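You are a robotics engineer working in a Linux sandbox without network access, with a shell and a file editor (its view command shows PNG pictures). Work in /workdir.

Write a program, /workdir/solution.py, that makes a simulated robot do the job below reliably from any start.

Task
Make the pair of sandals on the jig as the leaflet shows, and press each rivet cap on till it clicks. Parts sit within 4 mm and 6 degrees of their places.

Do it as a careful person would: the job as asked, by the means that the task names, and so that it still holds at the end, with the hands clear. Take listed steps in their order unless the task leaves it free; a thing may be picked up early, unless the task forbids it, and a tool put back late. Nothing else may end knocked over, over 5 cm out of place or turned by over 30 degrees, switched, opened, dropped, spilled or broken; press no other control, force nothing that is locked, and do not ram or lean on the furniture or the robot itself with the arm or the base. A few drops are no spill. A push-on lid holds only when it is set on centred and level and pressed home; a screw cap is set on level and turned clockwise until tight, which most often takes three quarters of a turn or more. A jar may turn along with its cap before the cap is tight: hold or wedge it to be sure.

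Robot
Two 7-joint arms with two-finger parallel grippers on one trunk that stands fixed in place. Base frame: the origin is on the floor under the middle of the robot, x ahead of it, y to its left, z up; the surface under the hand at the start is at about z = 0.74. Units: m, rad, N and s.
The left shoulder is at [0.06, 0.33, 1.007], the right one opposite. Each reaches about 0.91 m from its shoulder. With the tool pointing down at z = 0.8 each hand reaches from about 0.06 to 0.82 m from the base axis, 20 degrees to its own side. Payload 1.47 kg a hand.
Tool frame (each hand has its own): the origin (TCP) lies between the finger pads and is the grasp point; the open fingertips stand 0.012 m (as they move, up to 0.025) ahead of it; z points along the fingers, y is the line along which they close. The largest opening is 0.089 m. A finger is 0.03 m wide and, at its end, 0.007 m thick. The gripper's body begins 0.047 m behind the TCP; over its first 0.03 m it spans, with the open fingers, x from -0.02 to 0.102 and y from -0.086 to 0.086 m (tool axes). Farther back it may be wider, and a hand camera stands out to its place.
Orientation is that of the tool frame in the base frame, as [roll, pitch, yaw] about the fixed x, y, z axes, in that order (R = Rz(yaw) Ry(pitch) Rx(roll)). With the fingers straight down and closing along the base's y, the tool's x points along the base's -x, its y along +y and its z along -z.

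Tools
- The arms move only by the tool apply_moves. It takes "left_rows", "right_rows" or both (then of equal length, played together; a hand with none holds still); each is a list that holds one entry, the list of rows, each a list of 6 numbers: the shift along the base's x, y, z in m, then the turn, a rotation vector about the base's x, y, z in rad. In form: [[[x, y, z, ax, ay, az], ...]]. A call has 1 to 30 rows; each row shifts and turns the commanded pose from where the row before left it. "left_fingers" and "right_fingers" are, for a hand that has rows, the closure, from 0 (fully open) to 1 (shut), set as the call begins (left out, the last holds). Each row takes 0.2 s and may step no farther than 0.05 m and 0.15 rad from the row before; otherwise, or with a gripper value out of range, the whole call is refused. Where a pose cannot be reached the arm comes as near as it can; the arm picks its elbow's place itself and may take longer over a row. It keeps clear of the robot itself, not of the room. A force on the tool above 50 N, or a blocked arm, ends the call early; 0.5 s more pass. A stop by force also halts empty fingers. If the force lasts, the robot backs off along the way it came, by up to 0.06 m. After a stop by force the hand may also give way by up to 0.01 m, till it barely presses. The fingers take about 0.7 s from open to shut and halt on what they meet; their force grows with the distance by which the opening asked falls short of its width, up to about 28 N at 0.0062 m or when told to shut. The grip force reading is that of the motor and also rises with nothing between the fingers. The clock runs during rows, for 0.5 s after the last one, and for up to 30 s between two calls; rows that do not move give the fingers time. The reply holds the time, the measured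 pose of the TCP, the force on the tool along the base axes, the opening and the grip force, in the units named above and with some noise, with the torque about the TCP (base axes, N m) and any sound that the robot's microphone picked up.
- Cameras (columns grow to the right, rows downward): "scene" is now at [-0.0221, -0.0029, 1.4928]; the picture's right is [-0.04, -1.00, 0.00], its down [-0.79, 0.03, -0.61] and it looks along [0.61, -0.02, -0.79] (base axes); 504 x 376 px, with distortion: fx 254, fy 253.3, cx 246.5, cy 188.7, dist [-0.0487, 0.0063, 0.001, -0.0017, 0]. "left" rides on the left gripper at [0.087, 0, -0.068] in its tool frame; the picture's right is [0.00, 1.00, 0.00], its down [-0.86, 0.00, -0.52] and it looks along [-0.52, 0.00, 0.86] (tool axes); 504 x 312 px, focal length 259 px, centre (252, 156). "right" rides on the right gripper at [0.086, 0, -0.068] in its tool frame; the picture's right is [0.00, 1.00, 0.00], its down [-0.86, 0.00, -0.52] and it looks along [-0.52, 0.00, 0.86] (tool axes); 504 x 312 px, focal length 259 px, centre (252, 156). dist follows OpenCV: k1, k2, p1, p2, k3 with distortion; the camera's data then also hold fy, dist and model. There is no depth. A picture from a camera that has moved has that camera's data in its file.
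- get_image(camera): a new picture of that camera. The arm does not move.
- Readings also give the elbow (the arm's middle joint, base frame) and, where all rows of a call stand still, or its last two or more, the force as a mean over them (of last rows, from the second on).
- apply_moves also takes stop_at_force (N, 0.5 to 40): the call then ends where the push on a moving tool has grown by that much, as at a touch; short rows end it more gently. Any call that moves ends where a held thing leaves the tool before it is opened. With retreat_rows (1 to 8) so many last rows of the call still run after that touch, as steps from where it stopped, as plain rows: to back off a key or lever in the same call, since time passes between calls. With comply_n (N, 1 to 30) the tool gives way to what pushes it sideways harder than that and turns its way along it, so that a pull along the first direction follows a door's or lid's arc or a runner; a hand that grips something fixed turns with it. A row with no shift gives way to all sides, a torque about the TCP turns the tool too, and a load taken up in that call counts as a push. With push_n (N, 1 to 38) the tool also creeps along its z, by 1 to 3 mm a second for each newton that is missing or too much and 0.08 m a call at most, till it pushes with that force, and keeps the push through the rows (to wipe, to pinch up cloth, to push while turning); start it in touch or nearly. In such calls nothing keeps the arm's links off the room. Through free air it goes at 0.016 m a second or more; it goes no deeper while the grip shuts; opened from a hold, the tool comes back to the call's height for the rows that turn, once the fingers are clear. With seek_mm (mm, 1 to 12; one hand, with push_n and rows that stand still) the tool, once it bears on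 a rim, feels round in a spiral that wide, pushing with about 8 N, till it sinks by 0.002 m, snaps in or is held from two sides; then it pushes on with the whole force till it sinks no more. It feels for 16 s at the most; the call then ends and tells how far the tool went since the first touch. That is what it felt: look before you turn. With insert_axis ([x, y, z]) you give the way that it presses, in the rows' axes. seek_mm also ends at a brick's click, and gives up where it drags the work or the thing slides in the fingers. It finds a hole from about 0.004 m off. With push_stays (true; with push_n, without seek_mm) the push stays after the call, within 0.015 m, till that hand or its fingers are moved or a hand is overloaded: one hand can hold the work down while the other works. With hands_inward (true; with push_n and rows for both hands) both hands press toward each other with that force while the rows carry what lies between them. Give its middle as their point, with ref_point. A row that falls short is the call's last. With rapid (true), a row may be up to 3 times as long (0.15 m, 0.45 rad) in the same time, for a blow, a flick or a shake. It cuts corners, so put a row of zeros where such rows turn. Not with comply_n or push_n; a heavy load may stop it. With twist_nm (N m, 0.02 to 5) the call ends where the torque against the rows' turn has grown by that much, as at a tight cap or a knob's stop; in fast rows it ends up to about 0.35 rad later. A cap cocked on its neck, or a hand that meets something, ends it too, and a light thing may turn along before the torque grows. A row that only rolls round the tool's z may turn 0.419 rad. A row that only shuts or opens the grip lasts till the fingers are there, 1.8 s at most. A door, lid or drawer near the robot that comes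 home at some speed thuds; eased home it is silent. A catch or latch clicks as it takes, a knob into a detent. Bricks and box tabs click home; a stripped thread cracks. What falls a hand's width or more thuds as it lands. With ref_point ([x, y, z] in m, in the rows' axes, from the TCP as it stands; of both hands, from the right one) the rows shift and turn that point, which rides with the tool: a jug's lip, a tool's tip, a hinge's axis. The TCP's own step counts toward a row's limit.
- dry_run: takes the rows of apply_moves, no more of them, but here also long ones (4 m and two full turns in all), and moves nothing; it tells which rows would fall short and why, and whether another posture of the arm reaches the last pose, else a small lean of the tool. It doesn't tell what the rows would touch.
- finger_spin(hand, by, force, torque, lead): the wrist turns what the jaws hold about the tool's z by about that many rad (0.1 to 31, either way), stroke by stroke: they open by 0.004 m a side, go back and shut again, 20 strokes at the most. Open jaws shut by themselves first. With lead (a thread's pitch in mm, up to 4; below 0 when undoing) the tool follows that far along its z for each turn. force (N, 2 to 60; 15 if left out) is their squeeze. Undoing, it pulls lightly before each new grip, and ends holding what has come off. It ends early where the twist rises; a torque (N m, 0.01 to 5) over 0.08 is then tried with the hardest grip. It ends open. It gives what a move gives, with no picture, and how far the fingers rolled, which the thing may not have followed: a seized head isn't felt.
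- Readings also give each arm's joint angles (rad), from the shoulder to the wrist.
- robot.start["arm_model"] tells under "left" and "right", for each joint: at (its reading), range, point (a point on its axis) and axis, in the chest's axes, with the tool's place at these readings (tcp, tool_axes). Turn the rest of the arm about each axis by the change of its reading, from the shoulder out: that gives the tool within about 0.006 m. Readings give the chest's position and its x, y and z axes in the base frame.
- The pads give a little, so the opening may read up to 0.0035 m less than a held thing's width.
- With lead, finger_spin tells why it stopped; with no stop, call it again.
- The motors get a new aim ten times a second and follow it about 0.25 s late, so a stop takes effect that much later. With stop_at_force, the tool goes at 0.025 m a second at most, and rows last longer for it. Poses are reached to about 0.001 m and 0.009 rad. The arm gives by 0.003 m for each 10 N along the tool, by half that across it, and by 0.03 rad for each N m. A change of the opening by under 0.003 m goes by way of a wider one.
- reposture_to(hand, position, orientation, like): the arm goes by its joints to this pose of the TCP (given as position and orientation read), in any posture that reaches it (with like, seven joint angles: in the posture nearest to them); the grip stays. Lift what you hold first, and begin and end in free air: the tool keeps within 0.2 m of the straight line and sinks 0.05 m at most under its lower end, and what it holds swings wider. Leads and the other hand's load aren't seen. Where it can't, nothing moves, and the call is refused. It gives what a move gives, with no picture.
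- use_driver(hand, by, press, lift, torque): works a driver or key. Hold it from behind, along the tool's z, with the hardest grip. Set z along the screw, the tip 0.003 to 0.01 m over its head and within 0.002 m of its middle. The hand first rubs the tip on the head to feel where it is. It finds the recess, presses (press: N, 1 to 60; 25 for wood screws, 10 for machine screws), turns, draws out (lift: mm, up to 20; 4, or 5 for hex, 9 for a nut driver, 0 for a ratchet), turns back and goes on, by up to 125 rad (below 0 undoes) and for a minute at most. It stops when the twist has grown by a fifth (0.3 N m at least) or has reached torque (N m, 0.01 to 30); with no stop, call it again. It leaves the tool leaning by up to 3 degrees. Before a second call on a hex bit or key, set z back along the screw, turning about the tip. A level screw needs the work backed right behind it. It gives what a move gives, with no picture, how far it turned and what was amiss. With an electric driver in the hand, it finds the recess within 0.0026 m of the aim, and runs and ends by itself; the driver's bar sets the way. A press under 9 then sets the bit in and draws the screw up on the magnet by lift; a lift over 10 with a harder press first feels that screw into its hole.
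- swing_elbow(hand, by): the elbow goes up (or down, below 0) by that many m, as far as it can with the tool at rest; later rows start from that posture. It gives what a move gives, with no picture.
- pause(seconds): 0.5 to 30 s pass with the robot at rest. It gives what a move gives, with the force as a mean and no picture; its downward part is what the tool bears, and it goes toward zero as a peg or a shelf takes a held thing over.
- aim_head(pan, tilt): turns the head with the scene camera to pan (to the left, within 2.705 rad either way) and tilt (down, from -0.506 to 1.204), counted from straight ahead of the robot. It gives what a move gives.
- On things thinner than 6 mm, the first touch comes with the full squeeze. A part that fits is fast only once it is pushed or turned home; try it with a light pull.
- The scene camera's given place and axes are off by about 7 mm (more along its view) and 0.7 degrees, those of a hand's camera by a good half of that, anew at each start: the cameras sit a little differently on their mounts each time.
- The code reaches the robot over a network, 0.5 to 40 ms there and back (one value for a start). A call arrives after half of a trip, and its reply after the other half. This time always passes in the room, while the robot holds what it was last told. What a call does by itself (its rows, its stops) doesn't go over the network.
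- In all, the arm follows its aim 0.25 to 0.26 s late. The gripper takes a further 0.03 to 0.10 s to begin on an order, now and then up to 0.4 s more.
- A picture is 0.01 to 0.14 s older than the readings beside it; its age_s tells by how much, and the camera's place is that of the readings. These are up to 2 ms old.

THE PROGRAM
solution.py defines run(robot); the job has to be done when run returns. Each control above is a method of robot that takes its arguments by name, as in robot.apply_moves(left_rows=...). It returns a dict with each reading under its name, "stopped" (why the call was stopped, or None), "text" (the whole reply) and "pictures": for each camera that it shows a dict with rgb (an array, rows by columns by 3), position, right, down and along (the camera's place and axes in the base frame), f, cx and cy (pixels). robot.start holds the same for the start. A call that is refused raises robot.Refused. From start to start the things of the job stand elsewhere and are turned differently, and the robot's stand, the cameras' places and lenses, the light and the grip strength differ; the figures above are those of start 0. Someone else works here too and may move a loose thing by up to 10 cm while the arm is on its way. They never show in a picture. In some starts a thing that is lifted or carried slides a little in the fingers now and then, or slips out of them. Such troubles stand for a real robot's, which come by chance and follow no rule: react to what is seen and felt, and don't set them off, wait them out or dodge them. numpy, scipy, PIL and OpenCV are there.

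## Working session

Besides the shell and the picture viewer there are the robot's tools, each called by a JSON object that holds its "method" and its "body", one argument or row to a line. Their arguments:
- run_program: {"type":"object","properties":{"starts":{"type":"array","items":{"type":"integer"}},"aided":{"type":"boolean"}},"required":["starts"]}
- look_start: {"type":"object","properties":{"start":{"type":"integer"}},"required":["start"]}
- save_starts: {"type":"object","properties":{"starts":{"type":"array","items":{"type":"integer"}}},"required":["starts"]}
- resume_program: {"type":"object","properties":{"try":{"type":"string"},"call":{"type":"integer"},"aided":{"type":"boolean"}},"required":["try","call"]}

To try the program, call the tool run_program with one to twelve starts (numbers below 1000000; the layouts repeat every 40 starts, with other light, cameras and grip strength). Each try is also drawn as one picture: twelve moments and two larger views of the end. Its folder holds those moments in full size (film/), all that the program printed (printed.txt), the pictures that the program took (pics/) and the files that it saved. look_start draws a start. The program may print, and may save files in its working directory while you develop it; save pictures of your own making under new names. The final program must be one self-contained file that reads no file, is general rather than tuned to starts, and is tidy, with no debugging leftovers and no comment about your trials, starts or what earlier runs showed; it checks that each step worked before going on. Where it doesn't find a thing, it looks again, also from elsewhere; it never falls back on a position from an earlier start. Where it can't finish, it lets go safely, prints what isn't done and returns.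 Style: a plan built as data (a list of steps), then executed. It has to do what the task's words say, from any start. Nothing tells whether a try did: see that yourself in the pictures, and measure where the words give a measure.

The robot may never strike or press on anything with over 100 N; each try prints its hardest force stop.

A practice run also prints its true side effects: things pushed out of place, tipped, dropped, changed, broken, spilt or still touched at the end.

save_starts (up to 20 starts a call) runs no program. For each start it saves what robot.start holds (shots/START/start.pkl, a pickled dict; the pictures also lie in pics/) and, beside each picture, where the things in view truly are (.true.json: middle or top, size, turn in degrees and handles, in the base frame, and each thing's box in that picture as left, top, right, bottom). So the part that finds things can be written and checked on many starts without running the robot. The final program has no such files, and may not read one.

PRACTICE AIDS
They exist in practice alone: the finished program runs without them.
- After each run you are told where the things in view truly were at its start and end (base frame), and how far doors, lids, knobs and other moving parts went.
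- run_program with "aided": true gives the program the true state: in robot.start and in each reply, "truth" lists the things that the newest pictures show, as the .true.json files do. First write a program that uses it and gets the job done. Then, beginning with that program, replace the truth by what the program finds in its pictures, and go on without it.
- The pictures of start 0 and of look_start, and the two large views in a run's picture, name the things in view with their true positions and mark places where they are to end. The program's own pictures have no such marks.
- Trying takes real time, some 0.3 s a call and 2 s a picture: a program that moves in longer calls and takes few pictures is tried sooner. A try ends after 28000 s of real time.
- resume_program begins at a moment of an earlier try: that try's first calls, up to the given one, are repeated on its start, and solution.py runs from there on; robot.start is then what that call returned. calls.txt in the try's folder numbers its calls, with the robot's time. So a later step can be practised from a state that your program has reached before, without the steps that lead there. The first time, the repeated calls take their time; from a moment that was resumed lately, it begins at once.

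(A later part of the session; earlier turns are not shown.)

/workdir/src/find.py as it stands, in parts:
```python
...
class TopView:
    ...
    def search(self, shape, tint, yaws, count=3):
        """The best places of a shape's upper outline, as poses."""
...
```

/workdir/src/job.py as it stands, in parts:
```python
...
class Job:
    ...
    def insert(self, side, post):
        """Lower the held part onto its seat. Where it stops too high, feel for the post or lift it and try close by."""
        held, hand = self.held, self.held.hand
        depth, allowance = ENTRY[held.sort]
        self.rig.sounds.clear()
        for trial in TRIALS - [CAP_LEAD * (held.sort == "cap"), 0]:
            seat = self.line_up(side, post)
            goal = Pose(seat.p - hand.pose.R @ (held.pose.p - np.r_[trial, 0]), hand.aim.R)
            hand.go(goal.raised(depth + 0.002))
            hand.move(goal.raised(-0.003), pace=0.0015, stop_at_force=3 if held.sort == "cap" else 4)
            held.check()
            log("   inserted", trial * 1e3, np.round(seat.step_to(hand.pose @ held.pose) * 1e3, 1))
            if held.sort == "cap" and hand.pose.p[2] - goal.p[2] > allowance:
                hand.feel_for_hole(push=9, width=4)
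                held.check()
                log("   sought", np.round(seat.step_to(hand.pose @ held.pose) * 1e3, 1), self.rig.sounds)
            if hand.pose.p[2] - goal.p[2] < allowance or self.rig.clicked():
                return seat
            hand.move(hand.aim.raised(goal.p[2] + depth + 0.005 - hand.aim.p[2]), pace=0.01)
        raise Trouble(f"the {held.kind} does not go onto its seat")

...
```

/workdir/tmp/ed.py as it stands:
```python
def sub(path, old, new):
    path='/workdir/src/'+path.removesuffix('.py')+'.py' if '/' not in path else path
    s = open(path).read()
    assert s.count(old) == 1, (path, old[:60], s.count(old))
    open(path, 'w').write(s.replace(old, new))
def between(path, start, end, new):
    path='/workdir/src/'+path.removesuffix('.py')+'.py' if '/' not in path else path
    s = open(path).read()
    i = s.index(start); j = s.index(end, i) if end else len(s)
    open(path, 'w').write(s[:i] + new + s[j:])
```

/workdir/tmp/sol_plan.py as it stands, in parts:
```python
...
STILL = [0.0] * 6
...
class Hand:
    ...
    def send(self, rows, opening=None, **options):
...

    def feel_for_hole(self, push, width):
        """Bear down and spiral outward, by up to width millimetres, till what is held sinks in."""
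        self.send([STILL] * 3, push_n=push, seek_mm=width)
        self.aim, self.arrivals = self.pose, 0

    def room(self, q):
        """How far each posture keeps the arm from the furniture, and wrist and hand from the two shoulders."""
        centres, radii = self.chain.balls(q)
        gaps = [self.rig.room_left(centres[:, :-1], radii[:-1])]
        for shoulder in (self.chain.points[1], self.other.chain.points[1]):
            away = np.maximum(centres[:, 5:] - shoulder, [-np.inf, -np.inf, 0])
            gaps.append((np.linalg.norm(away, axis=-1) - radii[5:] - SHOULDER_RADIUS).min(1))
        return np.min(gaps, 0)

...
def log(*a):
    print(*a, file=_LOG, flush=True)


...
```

{"method": "resume_program", "body": {
  "try": "030_start75",
  "call": 247
}}

```text
start 75: the program ran to its end; ended at 582 s after 102 calls; force stops 0; side effects: none; picture: runs/031_start75/film.png
truly, at the start (base frame, m): left-foot sandal sole middle [0.45, 0.21, 0.764], turned -90.0 degrees; left-foot cork footbed middle [0.446, 0.367, 0.754], turned -111.0 degrees; red toe strap middle [0.29, 0.342, 0.763], turned -90.0 degrees; brown instep strap middle [0.206, 0.349, 0.75], turned 101.0 degrees; right-foot sandal sole middle [0.45, -0.2, 0.764], turned -90.0 degrees; right-foot cork footbed middle [0.45, -0.332, 0.754], turned -90.0 degrees; red toe strap middle [0.231, -0.223, 0.76], turned 70.0 degrees; brown instep strap middle [0.29, -0.2, 0.772], turned -90.0 degrees; sandal jig middle [0.44, 0.005, 0.759], turned -90.0 degrees; sandal making board middle [0.405, 0.005, 0.744], turned -90.0 degrees; sandal leaflet middle [0.743, 0.014, 0.873], turned -91.0 degrees; blue sock middle [0.656, -0.419, 0.743]; yellow duster middle [0.733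, 0.359, 0.756]
truly, at the end (base frame, m): left-foot sandal sole middle [0.441, 0.064, 0.783], turned -87.0 degrees; left-foot cork footbed middle [0.441, 0.064, 0.785], turned -87.0 degrees; red toe strap middle [0.485, 0.068, 0.804], turned 93.0 degrees; brown instep strap middle [0.409, -0.057, 0.81], turned 90.0 degrees; right-foot sandal sole middle [0.44, -0.056, 0.78], turned -90.0 degrees; right-foot cork footbed middle [0.44, -0.056, 0.782], turned -90.0 degrees; red toe strap middle [0.484, -0.056, 0.801], turned -90.0 degrees; brown instep strap middle [0.41, 0.064, 0.814], turned -87.0 degrees; rivet cap middle [0.483, 0.11, 0.795], turned 158.0 degrees; rivet cap middle [0.216, 0.03, 0.745], turned -33.0 degrees; rivet cap middle [0.223, -0.011, 0.745], turned -174.0 degrees; rivet cap middle [0.235, -0.136, 0.746], turned -95.0 degrees; rivet cap middle [0.259, -0.101, 0.754], turned 55.0 degrees; sandal jig middle [0.44, 0.005, 0.759], turned -90.0 degrees; sandal making board middle [0.405, 0.005, 0.744], turned -90.0 degrees; sandal leaflet middle [0.743, 0.014, 0.873], turned -91.0 degrees
Both sandals are made.
```

```bash
cd /workdir && ./L 031 | cut -c1-200; sed -n '/== cap 1/,$p' runs/031_start75/log.txt | grep "^   t" | cut -c1-170 | tail -32
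```

```text
== brown strap on the right sandal (step 11, call 247, cpu 1)
   seen brown strap 0.82 [0.2062 0.3499 0.7529] tilt 89  None
   seen brown strap 0.8 [0.2067 0.35   0.75  ] tilt 89 confirmed [0.91, 0.8]
move left brown strap aside [0.398 0.285 0.777]
   held brown strap 0.95 [-0.6 -0.  -0.2  7.   8.5  1. ] [22.3 -0.   7.2]
   held brown strap 0.8 [-0.1 -0.  -0.1 -3.  -3.6 -0.2] [22.2 -0.1  7.1]
   seen brown strap 0.86 [0.3901 0.2845 0.7604] tilt 88  None
   seen brown strap 0.83 [0.3902 0.2847 0.759 ] tilt 89 confirmed [0.99, 0.86]
move left brown strap aside [0.408 0.299 0.776]
   held brown strap 0.85 [ 0.6 -0.2  0.  -2.4  3.7 -3.1] [-18.5  -0.2  21.5]
   held brown strap 0.83 [-0.1  0.1 -0.2 -4.7 -3.5  1.5] [-18.6  -0.1  21.4]
   seen brown strap 0.9 [0.4017 0.2873 0.7728] tilt 0  None
   seen brown strap 0.91 [0.4019 0.287  0.7732] tilt 0 confirmed [1.0, 0.99]
move left brown strap seat [ 0.41  -0.057  0.846]
   held brown strap 0.95 [-0.  -0.  -0.1  1.2  7.3 -0.6] [ 0.4 -0.  58.9]
   held brown strap 0.95 [-0.5 -0.   0.6 -0.6 -5.6  1.4] [-0.1 -0.  59.5]
   jig [-0.  -0.1 -0.   0.   0.  -0.1] 1.0
   held brown strap 0.81 [ 0.  -0.1  1.3 -0.5 12.   3.1] [-0.1 -0.1 60.8]
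   jig [-0.1 -0.1 -0.   0.   0.  -0.2] 0.99
   inserted [0. 0.] [-0.2  0.3 -1.1 -0.1  3.5 -2.5]
   check brown strap 0.8 [-0.3  0.4 -0.9  1.2 -7.5 -8.2] high -0.8 0.8
== cap 1 of the left sandal (step 12, call 314, cpu 81)
      bore [-0. -0.  1.] [array([], dtype=float64), array([-0.29])]
   seen cap 0.89 [0.2152 0.2234 0.7438] tilt 0  None
      bore [-0.    0.01  1.  ] [array([], dtype=float64), array([-0.3 , -0.11])]
   seen cap 0.83 [0.2153 0.2236 0.7438] tilt 0 confirmed [0.96, 0.92]
move right cap seat [0.484 0.119 0.818]
   held cap 1.0 [-0.3  0.  -0.9 -0.   1.6  0. ] [-8.2  0.  23. ]
   held cap 0.82 [-0.1  0.1  0.2 -0.   2.4  0. ] [-8.3  0.2 23.1]
   jig [-0.1 -0.3  0.   0.   0.  -0.6] 0.98
   held cap 0.6 [ 0.  -0.   0.  -0.  -0.5  0. ] [-8.3  0.1 23.1]
   jig [ 0.3 -0.1 -0.  -0.  -0.  -0.3] 1.0
   inserted [-0.9  0. ] [-0.6 -0.7  7.8  2.9  0.6 -4.4]
   sought [ -3.8   1.6   4.2 -14.1  -8.5  16.7] []
   held cap 0.96 [-0.4  0.  -0.5 -0.   5.8  0. ] [-8.8  0.2 22.6]
   jig [-0.1  0.1 -0.  -0.  -0.   0.3] 0.93
   held cap 0.8 [-0.  -0.   0.2 -0.   1.1 -0. ] [-8.8  0.2 22.8]
   jig [ 0.   0.1 -0.  -0.  -0.  -0.5] 0.94
   inserted [-0.9  0. ] [-1.5 -1.   1.8  3.8 -0.4 -0.1]
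   pressed [-0.5 -0.5 -0.9  4.8 -0.4 -0.1] []
END [] 582.1 cpu 88
   t523.4 repos l n0 p[0.301  0.6058 1.0086] w0.0887 f[-0.1  0.4  0.5] q[-0.9 -0.4  0.   2.3  0.   1.2 -0.9]   
   t525.1 apply l n2 p[0.3003 0.6061 1.0086] w0.0887 f[ 0.   0.4 -0.1] q[-0.9 -0.4  0.   2.3  0.   1.2 -0.9]   
   t527.2 repos r n0 p[0.2141 0.174  0.8836] w0.0888 f[-0.5 -0.3 -0.5] q[ 1.2  0.2  0.1  2.2  0.1  0.6 -0.4]   
   t528.5 apply r n4 p[0.2146 0.1745 0.7991] w0.0888 f[0.2 0.6 0. ] q[ 1.2  0.3  0.1  2.2  0.2  0.3 -0.5] {'right_fingers': 0.0}  
   t532.6 repos l n0 p[0.5004 0.3201 1.4999] w0.0887 f[-0.3  0.8 -0.3] q[ 0.  -0.5  0.   1.7 -0.1  0.7  0.1]   
   t533.5 apply l n2 p[0.5005 0.321  1.4998] w0.0887 f[0.3 0.2 0.7] q[ 0.  -0.5  0.   1.7 -0.1  0.7  0.1]   
   t534.8 apply r n3 p[0.2153 0.174  0.885 ] w0.0888 f[-0.6  0.5  0.1] q[ 1.2  0.1  0.1  2.2  0.1  0.6 -0.4]   
   t537.5 repos r n0 p[0.2225 0.2244 0.8846] w0.0888 f[-0.3 -0.1 -0.3] q[ 1.3  0.4 -0.   1.7  0.   1.   1.3]   
   t538.8 apply r n4 p[0.2221 0.2246 0.7924] w0.0405 f[ 0.1  1.1 -0.3] q[1.3 0.6 0.  1.8 0.  0.8 1.3] {'right_fingers': 0.551}  
   t541.3 apply r n2 p[0.2231 0.2232 0.7932] w0.0251 f[ 0.2 -0.3  0.7] q[ 1.3  0.6 -0.   1.8  0.   0.8  1.3] {'right_fingers': 0.721}  
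   t542.3 apply r n2 p[0.2237 0.2228 0.7823] w0.0251 f[-0.9 -0.3  0.9] q[1.3 0.6 0.  1.8 0.  0.8 1.3]   
   t543.8 apply r n5 p[0.2233 0.2236 0.7677] w0.0251 f[ 0.3  0.2 -0.4] q[1.3 0.6 0.  1.8 0.  0.7 1.3] {'stop_at_force': 6}  
   t545.3 apply r n4 p[0.2233 0.2236 0.7677] w0.0129 f[0.5 0.  0.7] q[1.3 0.6 0.  1.8 0.  0.7 1.3] {'right_fingers': 1.0}  
   t546.5 apply r n3 p[0.2246 0.2235 0.7876] w0.0129 f[-0.6 -0.4 -0.1] q[ 1.3  0.6  0.   1.8 -0.   0.8  1.3]   
   t550.8 apply r n18 p[0.4843 0.1177 0.8692] w0.0129 f[ 0.4 -0.3  0.4] q[ 0.7  0.6  0.2  1.5 -0.1  1.  -0.7]   
   t552.5 apply r n5 p[0.482  0.1189 0.8257] w0.0129 f[-0.7 -1.1  0.2] q[ 0.7  0.7  0.2  1.6 -0.1  1.  -0.7]   
   t553.5 apply r n2 p[0.4833 0.1182 0.8258] w0.0129 f[-0.1 -0.4  0.2] q[ 0.7  0.7  0.2  1.6 -0.1  1.  -0.7]   
   t554.5 apply r n2 p[0.4823 0.118  0.8253] w0.0129 f[0.  0.4 0.8] q[ 0.7  0.6  0.2  1.6 -0.1  0.9 -0.7]   
   t555.5 apply r n7 p[0.4822 0.1179 0.8252] w0.0129 f[0.1 0.6 1.3] q[ 0.7  0.7  0.2  1.6 -0.1  0.9 -0.7] {'stop_at_force': 3} stopped in row 2 (right hand): the force on
   t571.2 apply r n3 p[0.4786 0.1206 0.8214] w0.0129 f[-2.2 -4.7  7.4] q[ 0.7  0.7  0.2  1.6 -0.2  1.  -0.6] {'push_n': 9, 'seek_mm': 4}  {'the right tool went since the 
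   t572.0 apply r n1 p[0.478  0.1219 0.8228] w0.0129 f[-0.8 -0.4  0.3] q[ 0.7  0.7  0.2  1.5 -0.2  1.  -0.7]   
   t573.2 apply r n3 p[0.4818 0.1197 0.8212] w0.0129 f[-1.2 -2.1  1.4] q[ 0.7  0.7  0.2  1.5 -0.2  1.  -0.7]   
   t574.3 apply r n2 p[0.4823 0.1204 0.8259] w0.0129 f[-0.1 -0.1  0.8] q[ 0.7  0.7  0.2  1.5 -0.2  1.  -0.7]   
   t575.2 apply r n2 p[0.4823 0.1178 0.8237] w0.0129 f[-0.3 -0.4 -0.9] q[ 0.7  0.7  0.2  1.6 -0.2  1.  -0.7]   
   t576.9 apply r n7 p[0.4811 0.1184 0.8188] w0.0129 f[-0.9  0.5  0.9] q[ 0.7  0.7  0.2  1.6 -0.2  0.9 -0.6] {'stop_at_force': 3} stopped in row 6 (right hand): the force
   t579.9 apply r n12 p[0.4821 0.1188 0.8161] w0.0129 f[ 0.2 -0.1  1.4] q[ 0.7  0.7  0.2  1.6 -0.2  0.9 -0.6] {'stop_at_force': 12} stopped in row 12 (right hand): the fo
   t581.2 apply r n3 p[0.4821 0.1186 0.8158] w0.0242 f[ 0.2 -0.2 -0.3] q[ 0.7  0.7  0.2  1.6 -0.2  0.9 -0.6] {'right_fingers': 0.72}  {'heard': 'snap'}
   t582.1 apply r n2 p[0.4813 0.1178 0.8454] w0.0242 f[-0.3  0.4 -0.1] q[ 0.6  0.6  0.2  1.5 -0.2  1.  -0.7]   
```

View /workdir/runs/031_start75/film.png

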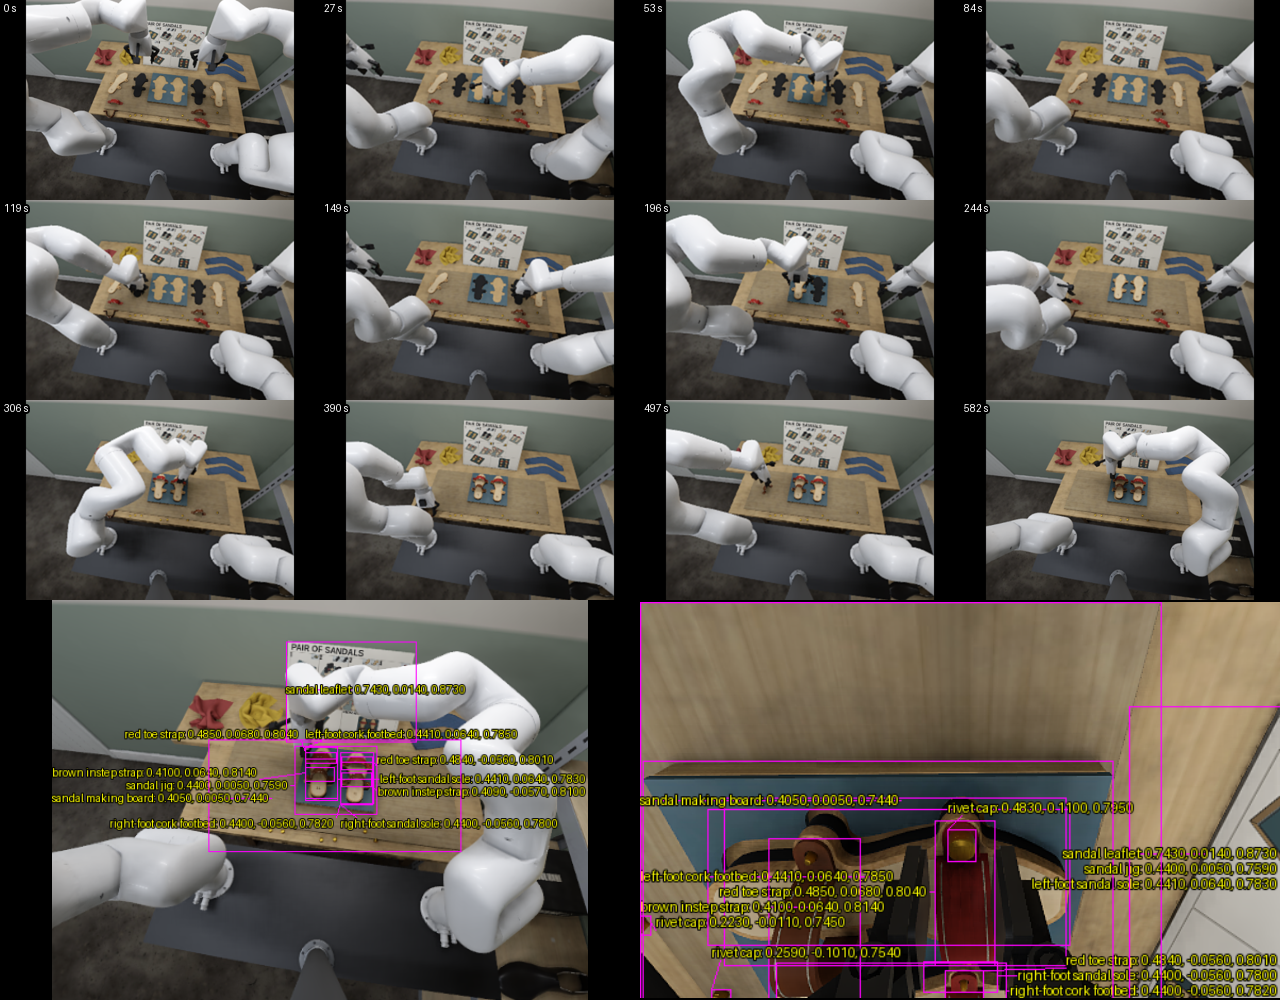

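```bash
cd /workdir && cat > tmp/b.py <<'EOF'
import re,glob,numpy as np,collections
R=[]
for f in sorted(glob.glob('/workdir/runs/*/log.txt')):
    if int(f.split('/')[-2][:3])<19: continue
    L=[l for l in open(f).read().splitlines() if 'pic' not in l]; kind=None
    for i,l in enumerate(L):
        m=re.match(r'   held (.*?) [\d.]+ \[',l)
        if m: kind=m[1].split()[-1]
        m=re.match(r'   inserted \[(.*?)\] \[(.*?)\]',l)
        if m and kind=='cap':
            v=np.array(m[2].split(),float); fz=re.search(r' f\[(.*?)\]',L[i-1])[1]
            nx=[k for k in L[i+1:i+4] if k.startswith('   sought')]
            t=[float(re.match(r'   t([\d.]+)',k)[1]) for k in L[i-1:i+2] if re.match(r'   t([\d.]+)',k)]
            R.append(v[:3])
            if nx or v[2]>2.8: print(f.split('/')[-2],v[:3],fz,'|',nx[0][10:] if nx else '', round(t[-1]-t[0],1),re.sub(r'.*first touch','',L[i+1])[:150] if nx else '')
R=np.array(R); print(len(R),np.histogram(R[:,2],np.arange(-2,9,1)))
EOF
python3 tmp/b.py | cut -c1-250
```

```text
019_start40 [ 0.5 -0.6  3.9] 0.4 0.2 0.  | [ -0.7   4.3  -0.8  -9.8 -22.1  27.1] [] 12.2 ': [-0.0015, 0.0053, -0.0046], 'stopped in row 3 (left hand)': 'it sank and bears again, or is held from two sides; the commanded pose is now the meas
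019_start40 [-0.4 -0.5  4.2] -0.3  0.1  0.4 | [-0.   3.9 -0.2 -9.1 -3.2 46.3] ['snap'] 15.0 ': [0.0004, 0.005, -0.0041], 'heard': 'snap', 'stopped in row 3 (left hand)': 'it sank and bears again, or is held from two sides; the commanded pose 
019_start40 [ 1.2 -1.   3.7] -0.1 -0.6 -0.6 | [-0.2  2.2 -1.   1.2 -3.2 -3.2] ['snap'] 6.7 ': [-0.0022, 0.0032, -0.0046], 'heard': 'snap', 'stopped in row 3 (right hand)': 'it sank and bears again, or is held from two sides; the commanded po
019_start49 [ 0.2 -0.6  4.2] -0.5 -0.6  0.1 | [ 1.3  2.6 -1.3 -0.1  0.6  2.1] [] 5.2 ': [0.0012, 0.0035, -0.0052], 'stopped in row 3 (left hand)': 'it sank and bears again, or is held from two sides; the commanded pose is now the measu
021_start46 [-0.5  0.5  4.1] -0.2  0.2  0.4 | [ 0.1  2.5 -1.7 -1.  -3.9  0.7] ['snap'] 4.8 ': [0.0004, 0.002, -0.0056], 'heard': 'snap', 'stopped in row 3 (left hand)': 'it sank and bears again, or is held from two sides; the commanded pose 
021_start60 [1.9 0.5 4.2] -0.3  0.2  0.5 | [-0.2  0.9 -1.2  7.2 -4.8 -2. ] ['snap'] 3.7 ': [-0.0021, -0.0001, -0.0047], 'heard': 'snap', 'stopped in row 3 (right hand)': 'it sank and bears again, or is held from two sides; the commanded p
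028_start52 [-0.1  0.8  4. ] 0.2 0.1 0.4 | [ -0.2  -3.6  -2.4  -0.1 -15.1  -6.1] [] 6.9 ': [-0.0009, -0.0046, -0.0059], 'stopped in row 3 (left hand)': 'it sank and bears again, or is held from two sides; the commanded pose is now the mea
028_start52 [0.1 1.1 4.3] -0.2 -0.5  0.3 | [ 0.4  0.7 -0.3  8.8 -5.9 -3.9] ['snap'] 2.2 ': [-0.0001, -0.0003, -0.0037], 'heard': 'snap', 'stopped in row 3 (right hand)': 'it sank and bears again, or is held from two sides; the commanded p
028_start52 [-2.1 -1.3  4.7] -0.2  0.4  0.3 | [-0.9 -0.4 -0.1 -6.6 -4.1  3.1] ['snap'] 2.2 ': [0.0006, 0.0009, -0.0043], 'heard': 'snap', 'stopped in row 3 (left hand)': 'it sank and bears again, or is held from two sides; the commanded pose
028_start59 [0.8 0.1 3.1] -0.3  1.2  1.8 | [ 0.6  0.2 -0.6  5.5  3.5  2.5] ['snap'] 1.9 ': [-0.0001, 0.0002, -0.0008], 'heard': 'snap', 'stopped in row 3 (left hand)': 'it sank and bears again, or is held from two sides; the commanded pos
029_start52 [1.9 1.8 3.9] -0.2  0.4  0.4 | [-0.7  1.1 -1.   8.  -9.9  3.9] ['snap'] 3.9 ': [-0.0027, -0.0013, -0.0047], 'heard': 'snap', 'stopped in row 3 (right hand)': 'it sank and bears again, or is held from two sides; the commanded p
029_start56 [0.7 1.5 8.2] -0.4  0.1  0.7 | [ 0.2 -0.1  2.9  5.4 -4.2  0.3] [] 4.3 ': [-0.0009, -0.0016, -0.0049], 'stopped in row 3 (right hand)': 'it sank and bears again, or is held from two sides; the commanded pose is now the me
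029_start56 [0.1 0.5 5.8] -0.3 -0.9  1.6 | [ 0.2 -0.4  0.7 10.   3.   0.4] ['snap'] 3.2 ': [-0.0001, -0.0014, -0.0047], 'heard': 'snap', 'stopped in row 3 (right hand)': 'it sank and bears again, or is held from two sides; the commanded p
029_start56 [-1.3 -1.4  4.8]  0.2 -0.2 -0.4 | [ 0.  -0.5  0.  -3.  -2.4 -1.1] ['snap'] 2.3 ': [0.0, 0.0004, -0.0011], 'heard': 'snap', 'stopped in row 3 (left hand)': 'it sank and bears again, or is held from two sides; the commanded pose is
029_start65 [-1.1  2.   5.1]  0.3  0.5 -0.4 | [ 0.5 -0.5 -0.1 22.6  3.1  2.2] ['snap'] 5.8 ': [0.0014, -0.003, -0.0049], 'heard': 'snap', 'stopped in row 3 (right hand)': 'it sank and bears again, or is held from two sides; the commanded pos
030_start43 [-0.7 -0.1  3.6] -0.1 -1.2  0.5 | [-0.4 -1.  -0.7 -7.   3.3 -7. ] ['snap'] 3.9 ': [0.0002, -0.0002, -0.001], 'heard': 'snap', 'stopped in row 3 (left hand)': 'it sank and bears again, or is held from two sides; the commanded pose
030_start62 [0.9 1.2 3.7] -0.4 -0.6  0.3 | [0.7 0.6 0.  3.8 0.  9.9] ['snap'] 3.8 ': [-0.0005, -0.0004, -0.0009], 'heard': 'snap', 'stopped in row 3 (right hand)': 'it sank and bears again, or is held from two sides; the commanded p
030_start72 [-0.3  0.2  3.8] -0.7 -0.2  1.  | [ 0.1 -0.7 -1.  -7.8 -4.6  0.1] ['snap'] 2.1 ': [0.0, -0.0002, -0.0008], 'heard': 'snap', 'stopped in row 3 (right hand)': 'it sank and bears again, or is held from two sides; the commanded pose 
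030_start73 [-0.2  0.9  4.5] -0.8 -0.4  0.2 | [ 0.7  0.7 -0.3 -2.1 -5.  -3.3] ['snap'] 3.5 ': [0.0004, 0.0001, -0.001], 'heard': 'snap', 'stopped in row 3 (left hand)': 'it sank and bears again, or is held from two sides; the commanded pose 
030_start78 [0.1 1.4 6. ]  0.2 -0.3  0.5 | [-1.6 -1.4  1.6  6.5 -6.2 -6.5] ['snap'] 3.4 ': [-0.0021, -0.0031, -0.0043], 'heard': 'snap', 'stopped in row 3 (right hand)': 'it sank and bears again, or is held from two sides; the commanded p
030_start78 [-0.1 -1.6  5.5] 0.2 0.4 0.8 | [-0.6 -0.5  1.  -6.2  3.  -2.8] ['snap'] 2.1 ': [-0.0001, 0.0004, -0.0008], 'heard': 'snap', 'stopped in row 3 (right hand)': 'it sank and bears again, or is held from two sides; the commanded po
030_start79 [1.3 0.  5.5]  0.1 -0.1  0.1 | [ 1.  -0.6  0.5 -8.9  0.2 -4.2] ['snap'] 3.9 ': [0.0003, 0.0001, -0.0011], 'heard': 'snap', 'stopped in row 3 (left hand)': 'it sank and bears again, or is held from two sides; the commanded pose
030_start79 [ 1.2 -0.3  5. ] -0.2 -0.8  0.9 | [-0.5  0.2 -0.7  2.4 -3.2  0.7] ['snap'] 4.4 ': [-0.0022, 0.0, -0.0054], 'heard': 'snap', 'stopped in row 3 (right hand)': 'it sank and bears again, or is held from two sides; the commanded pose 
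031_start75 [-0.6 -0.7  7.8] 0.1 0.6 1.3 | [ -3.8   1.6   4.2 -14.1  -8.5  16.7] [] 15.7 ': [-0.0038, 0.0027, -0.0037]}
175 (array([ 0,  1, 74, 67,  9,  7,  9,  5,  1,  1]), array([-2, -1,  0,  1,  2,  3,  4,  5,  6,  7,  8]))
```

```bash
cd /workdir && cat > tmp/e.py <<'EOF'
from ed import *
between('arm','    def feel_for_hole','    def room(self','''    def bear_down(self, push):
        """Push along the fingers with a steady force, giving way sideways, so that what is held centres itself."""
        self.send([STILL] * 6, push_n=push, comply_n=2)
        self.aim, self.arrivals = self.pose, 0

''')
sub('job','hand.feel_for_hole(push=9, width=4)','hand.bear_down(8)')
sub('job','Where it stops too high, feel for the post or lift it and try close by.','Where it stops too high, lift it and try close by.')
EOF
python3 tmp/e.py && python3 build.py grip,job dev run=029_start65 step=12 'pre=
_ins=Job.insert
_offs=[[1.5,0],[-1.5,0],[0,1.5],[0,-1.5],[2.2,0],[0,2.2],[-1.5,1.5],[0,-3]]
def _i(self,side,post):
    TRIALS[0]=np.array(_offs.pop(0))*1e-3
    return _ins(self,side,post)
Job.insert=_i
'
```

```text
resume 029_start65 call 271
1907 lines
```

{"method": "resume_program", "body": {
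  "try": "029_start65",
  "call": 271
}}

```text
start 65: the program crashed; ended at 408 s after 17 calls; force stops 0; side effects: sandal cap left is still touched; picture: runs/032_start65/film.png
truly, at the start (base frame, m): left-foot sandal sole middle [0.45, 0.16, 0.764], turned -90.0 degrees; left-foot cork footbed middle [0.457, 0.372, 0.752], turned -72.0 degrees; red toe strap middle [0.244, 0.317, 0.76], turned 139.0 degrees; brown instep strap middle [0.311, 0.206, 0.772], turned 72.0 degrees; right-foot sandal sole middle [0.45, -0.25, 0.764], turned -90.0 degrees; right-foot cork footbed middle [0.434, -0.441, 0.754], turned -92.0 degrees; red toe strap middle [0.515, -0.341, 0.763], turned 3.0 degrees; brown instep strap middle [0.279, -0.208, 0.772], turned -115.0 degrees; sandal jig middle [0.44, -0.045, 0.759], turned -90.0 degrees; sandal making board middle [0.405, -0.045, 0.744], turned -90.0 degrees; sandal leaflet middle [0.748, -0.035, 0.873], turned -87.0 degrees; yellow duster middle [0.733, 0.309, 0.756]
truly, at the end (base frame, m): left-foot sandal sole middle [0.441, 0.016, 0.782], turned -90.0 degrees; left-foot cork footbed middle [0.441, 0.016, 0.784], turned -90.0 degrees; red toe strap middle [0.484, 0.016, 0.804], turned 90.0 degrees; brown instep strap middle [0.41, 0.016, 0.812], turned 89.0 degrees; right-foot sandal sole middle [0.44, -0.106, 0.782], turned -90.0 degrees; right-foot cork footbed middle [0.439, -0.106, 0.784], turned -90.0 degrees; red toe strap middle [0.483, -0.106, 0.804], turned 90.0 degrees; brown instep strap middle [0.408, -0.107, 0.812], turned -90.0 degrees; rivet cap middle [0.242, -0.093, 0.754], turned -55.0 degrees; rivet cap middle [0.481, 0.06, 0.848], turned -159.0 degrees; sandal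 jig middle [0.44, -0.045, 0.759], turned -90.0 degrees; sandal making board middle [0.405, -0.045, 0.744], turned -90.0 degrees; sandal leaflet middle [0.748, -0.035, 0.873], turned -87.0 degrees; yellow duster middle [0.733, 0.309, 0.756]
Traceback (most recent call last):
  File "solution.py", line 1900, in run
    left_over = list(dropwhile(lambda step: carry_out(job, *step), steps[_RESUME[0] if _RESUME else 0:_UNTIL]))
  File "solution.py", line 1900, in <lambda>
    left_over = list(dropwhile(lambda step: carry_out(job, *step), steps[_RESUME[0] if _RESUME else 0:_UNTIL]))
                                            ~~~~~~~~~^^^^^^^^^^^^
  File "solution.py", line 1756, in carry_out
    action(job, *arguments)
    ~~~~~~^^^^^^^^^^^^^^^^^
  File "solution.py", line 1652, in fit
    seat = self.insert(side, post)
  File "<string>", line 5, in _i
NameError: name '_offs' is not defined
```

```bash
cd /workdir && grep -E "^== |inserted|sought|pressed|tips|TROUBLE|push_n|END" runs/032*/log.txt | sed -e 's/ q\[[^]]*\]//' -e "s/{'push_n': 8, 'comply_n': 2}//" | cut -c1-200
```

```text
== cap 1 of the left sandal (step 12, call 271, cpu 2)
```

```bash
cd /workdir && ./L 029_start65 | grep -E "^== |inserted|check|sandal \[|pressed" | head -44 | cut -c1-150
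```

```text
== find the jig (step 0, call 0, cpu 1)
== set up the right camera (step 1, call 0, cpu 2)
== set up the left camera (step 2, call 21, cpu 4)
== look over the parts (step 3, call 42, cpu 6)
== left sole on the left sandal (step 4, call 62, cpu 31)
   inserted [0. 0.] [ 0.5 -0.4 -0.2 -3.  -0.5 -0.9]
   check left sole 0.34 [ 0.4 -0.3 -0.  -5.3 -0.1 -0.8] high 0.2 0.57
   sandal [ 0.7 61.2 -4.1] -0.0022
== right sole on the right sandal (step 5, call 93, cpu 37)
   inserted [0. 0.] [ 0.1  0.8  0.5 -0.9 -0.   2. ]
   check right sole 0.54 [-0.3  1.1  0.   3.3  1.3  0. ] high 0.2 0.9
   sandal [  0.1 -61.1  -4. ] 0.0004
== left footbed on the left sandal (step 6, call 119, cpu 40)
   inserted [0. 0.] [-0.  -0.3  0.4 -0.7 -2.1  2.3]
   check left footbed 0.64 [-0.2 -0.4 -0.2 -4.5  2.9  0.6] high 0.2 0.97
== right footbed on the right sandal (step 7, call 145, cpu 44)
   inserted [0. 0.] [-0.1  0.5  0.7 -0.9  2.1  1.7]
   check right footbed 0.62 [-0.5  0.6  0.2  5.8  3.8  2.1] high 0.7 0.97
== red strap on the left sandal (step 8, call 171, cpu 47)
   inserted [0. 0.] [ 0.5  0.2  0.7  2.2  3.6 -0.2]
   check red strap 0.87 [  0.4   0.   -1.5 -93.2  -6.8   2. ] high 3.4 0.89
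== red strap on the right sandal (step 9, call 196, cpu 52)
   inserted [0. 0.] [ 0.   0.4  0.7 -4.2  1.9  2.2]
   check red strap 0.89 [  0.4   0.2  -0.4 -13.7  -2.7   2.4] high 0.4 0.9
== brown strap on the left sandal (step 10, call 221, cpu 56)
   inserted [0. 0.] [ 0.6 -0.4  1.5 -1.4  0.1  0.2]
   check brown strap 0.81 [ 0.9  0.1 -0.6  9.   2.7 -9.1] high -0.2 0.83
== brown strap on the right sandal (step 11, call 245, cpu 59)
   inserted [0. 0.] [-0.5 -0.4  2.  -2.8 -2.3  0. ]
   check brown strap 0.86 [-0.6 -0.1 -0.1 25.2  4.  -5. ] high 1.1 0.85
== cap 1 of the left sandal (step 12, call 271, cpu 65)
   inserted [-0.9  0. ] [ 0.4 -0.4  0.9 -4.5 -4.  -3.4]
   pressed [ 0.7 -0.3 -0.4 -2.5 -8.  -4.4] ['snap']
== cap 2 of the left sandal (step 13, call 294, cpu 71)
   inserted [-0.9  0. ] [ 0.1  0.7  0.5  1.6  1.1 -2.3]
   pressed [ 0.1  0.8 -0.7  6.6 -2.1 -1.3] ['snap']
== cap 3 of the left sandal (step 14, call 318, cpu 78)
   inserted [-0.9  0. ] [ 0.6 -0.4  1.2 -4.2  1.1 -0.2]
   pressed [ 0.2 -0.4  0.  -2.2 -2.1 -0.2] ['snap']
== cap 4 of the left sandal (step 15, call 340, cpu 82)
   inserted [-0.9  0. ] [-1.1  2.   5.1  0.6  1.1 -2.8]
   pressed [ 0.5 -0.5 -0.1 22.6  3.1  2.2] ['snap']
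== cap 1 of the right sandal (step 16, call 363, cpu 86)
   inserted [-0.9  0. ] [ 0.  -1.1  0.9 -1.2 -2.  -0.2]
```

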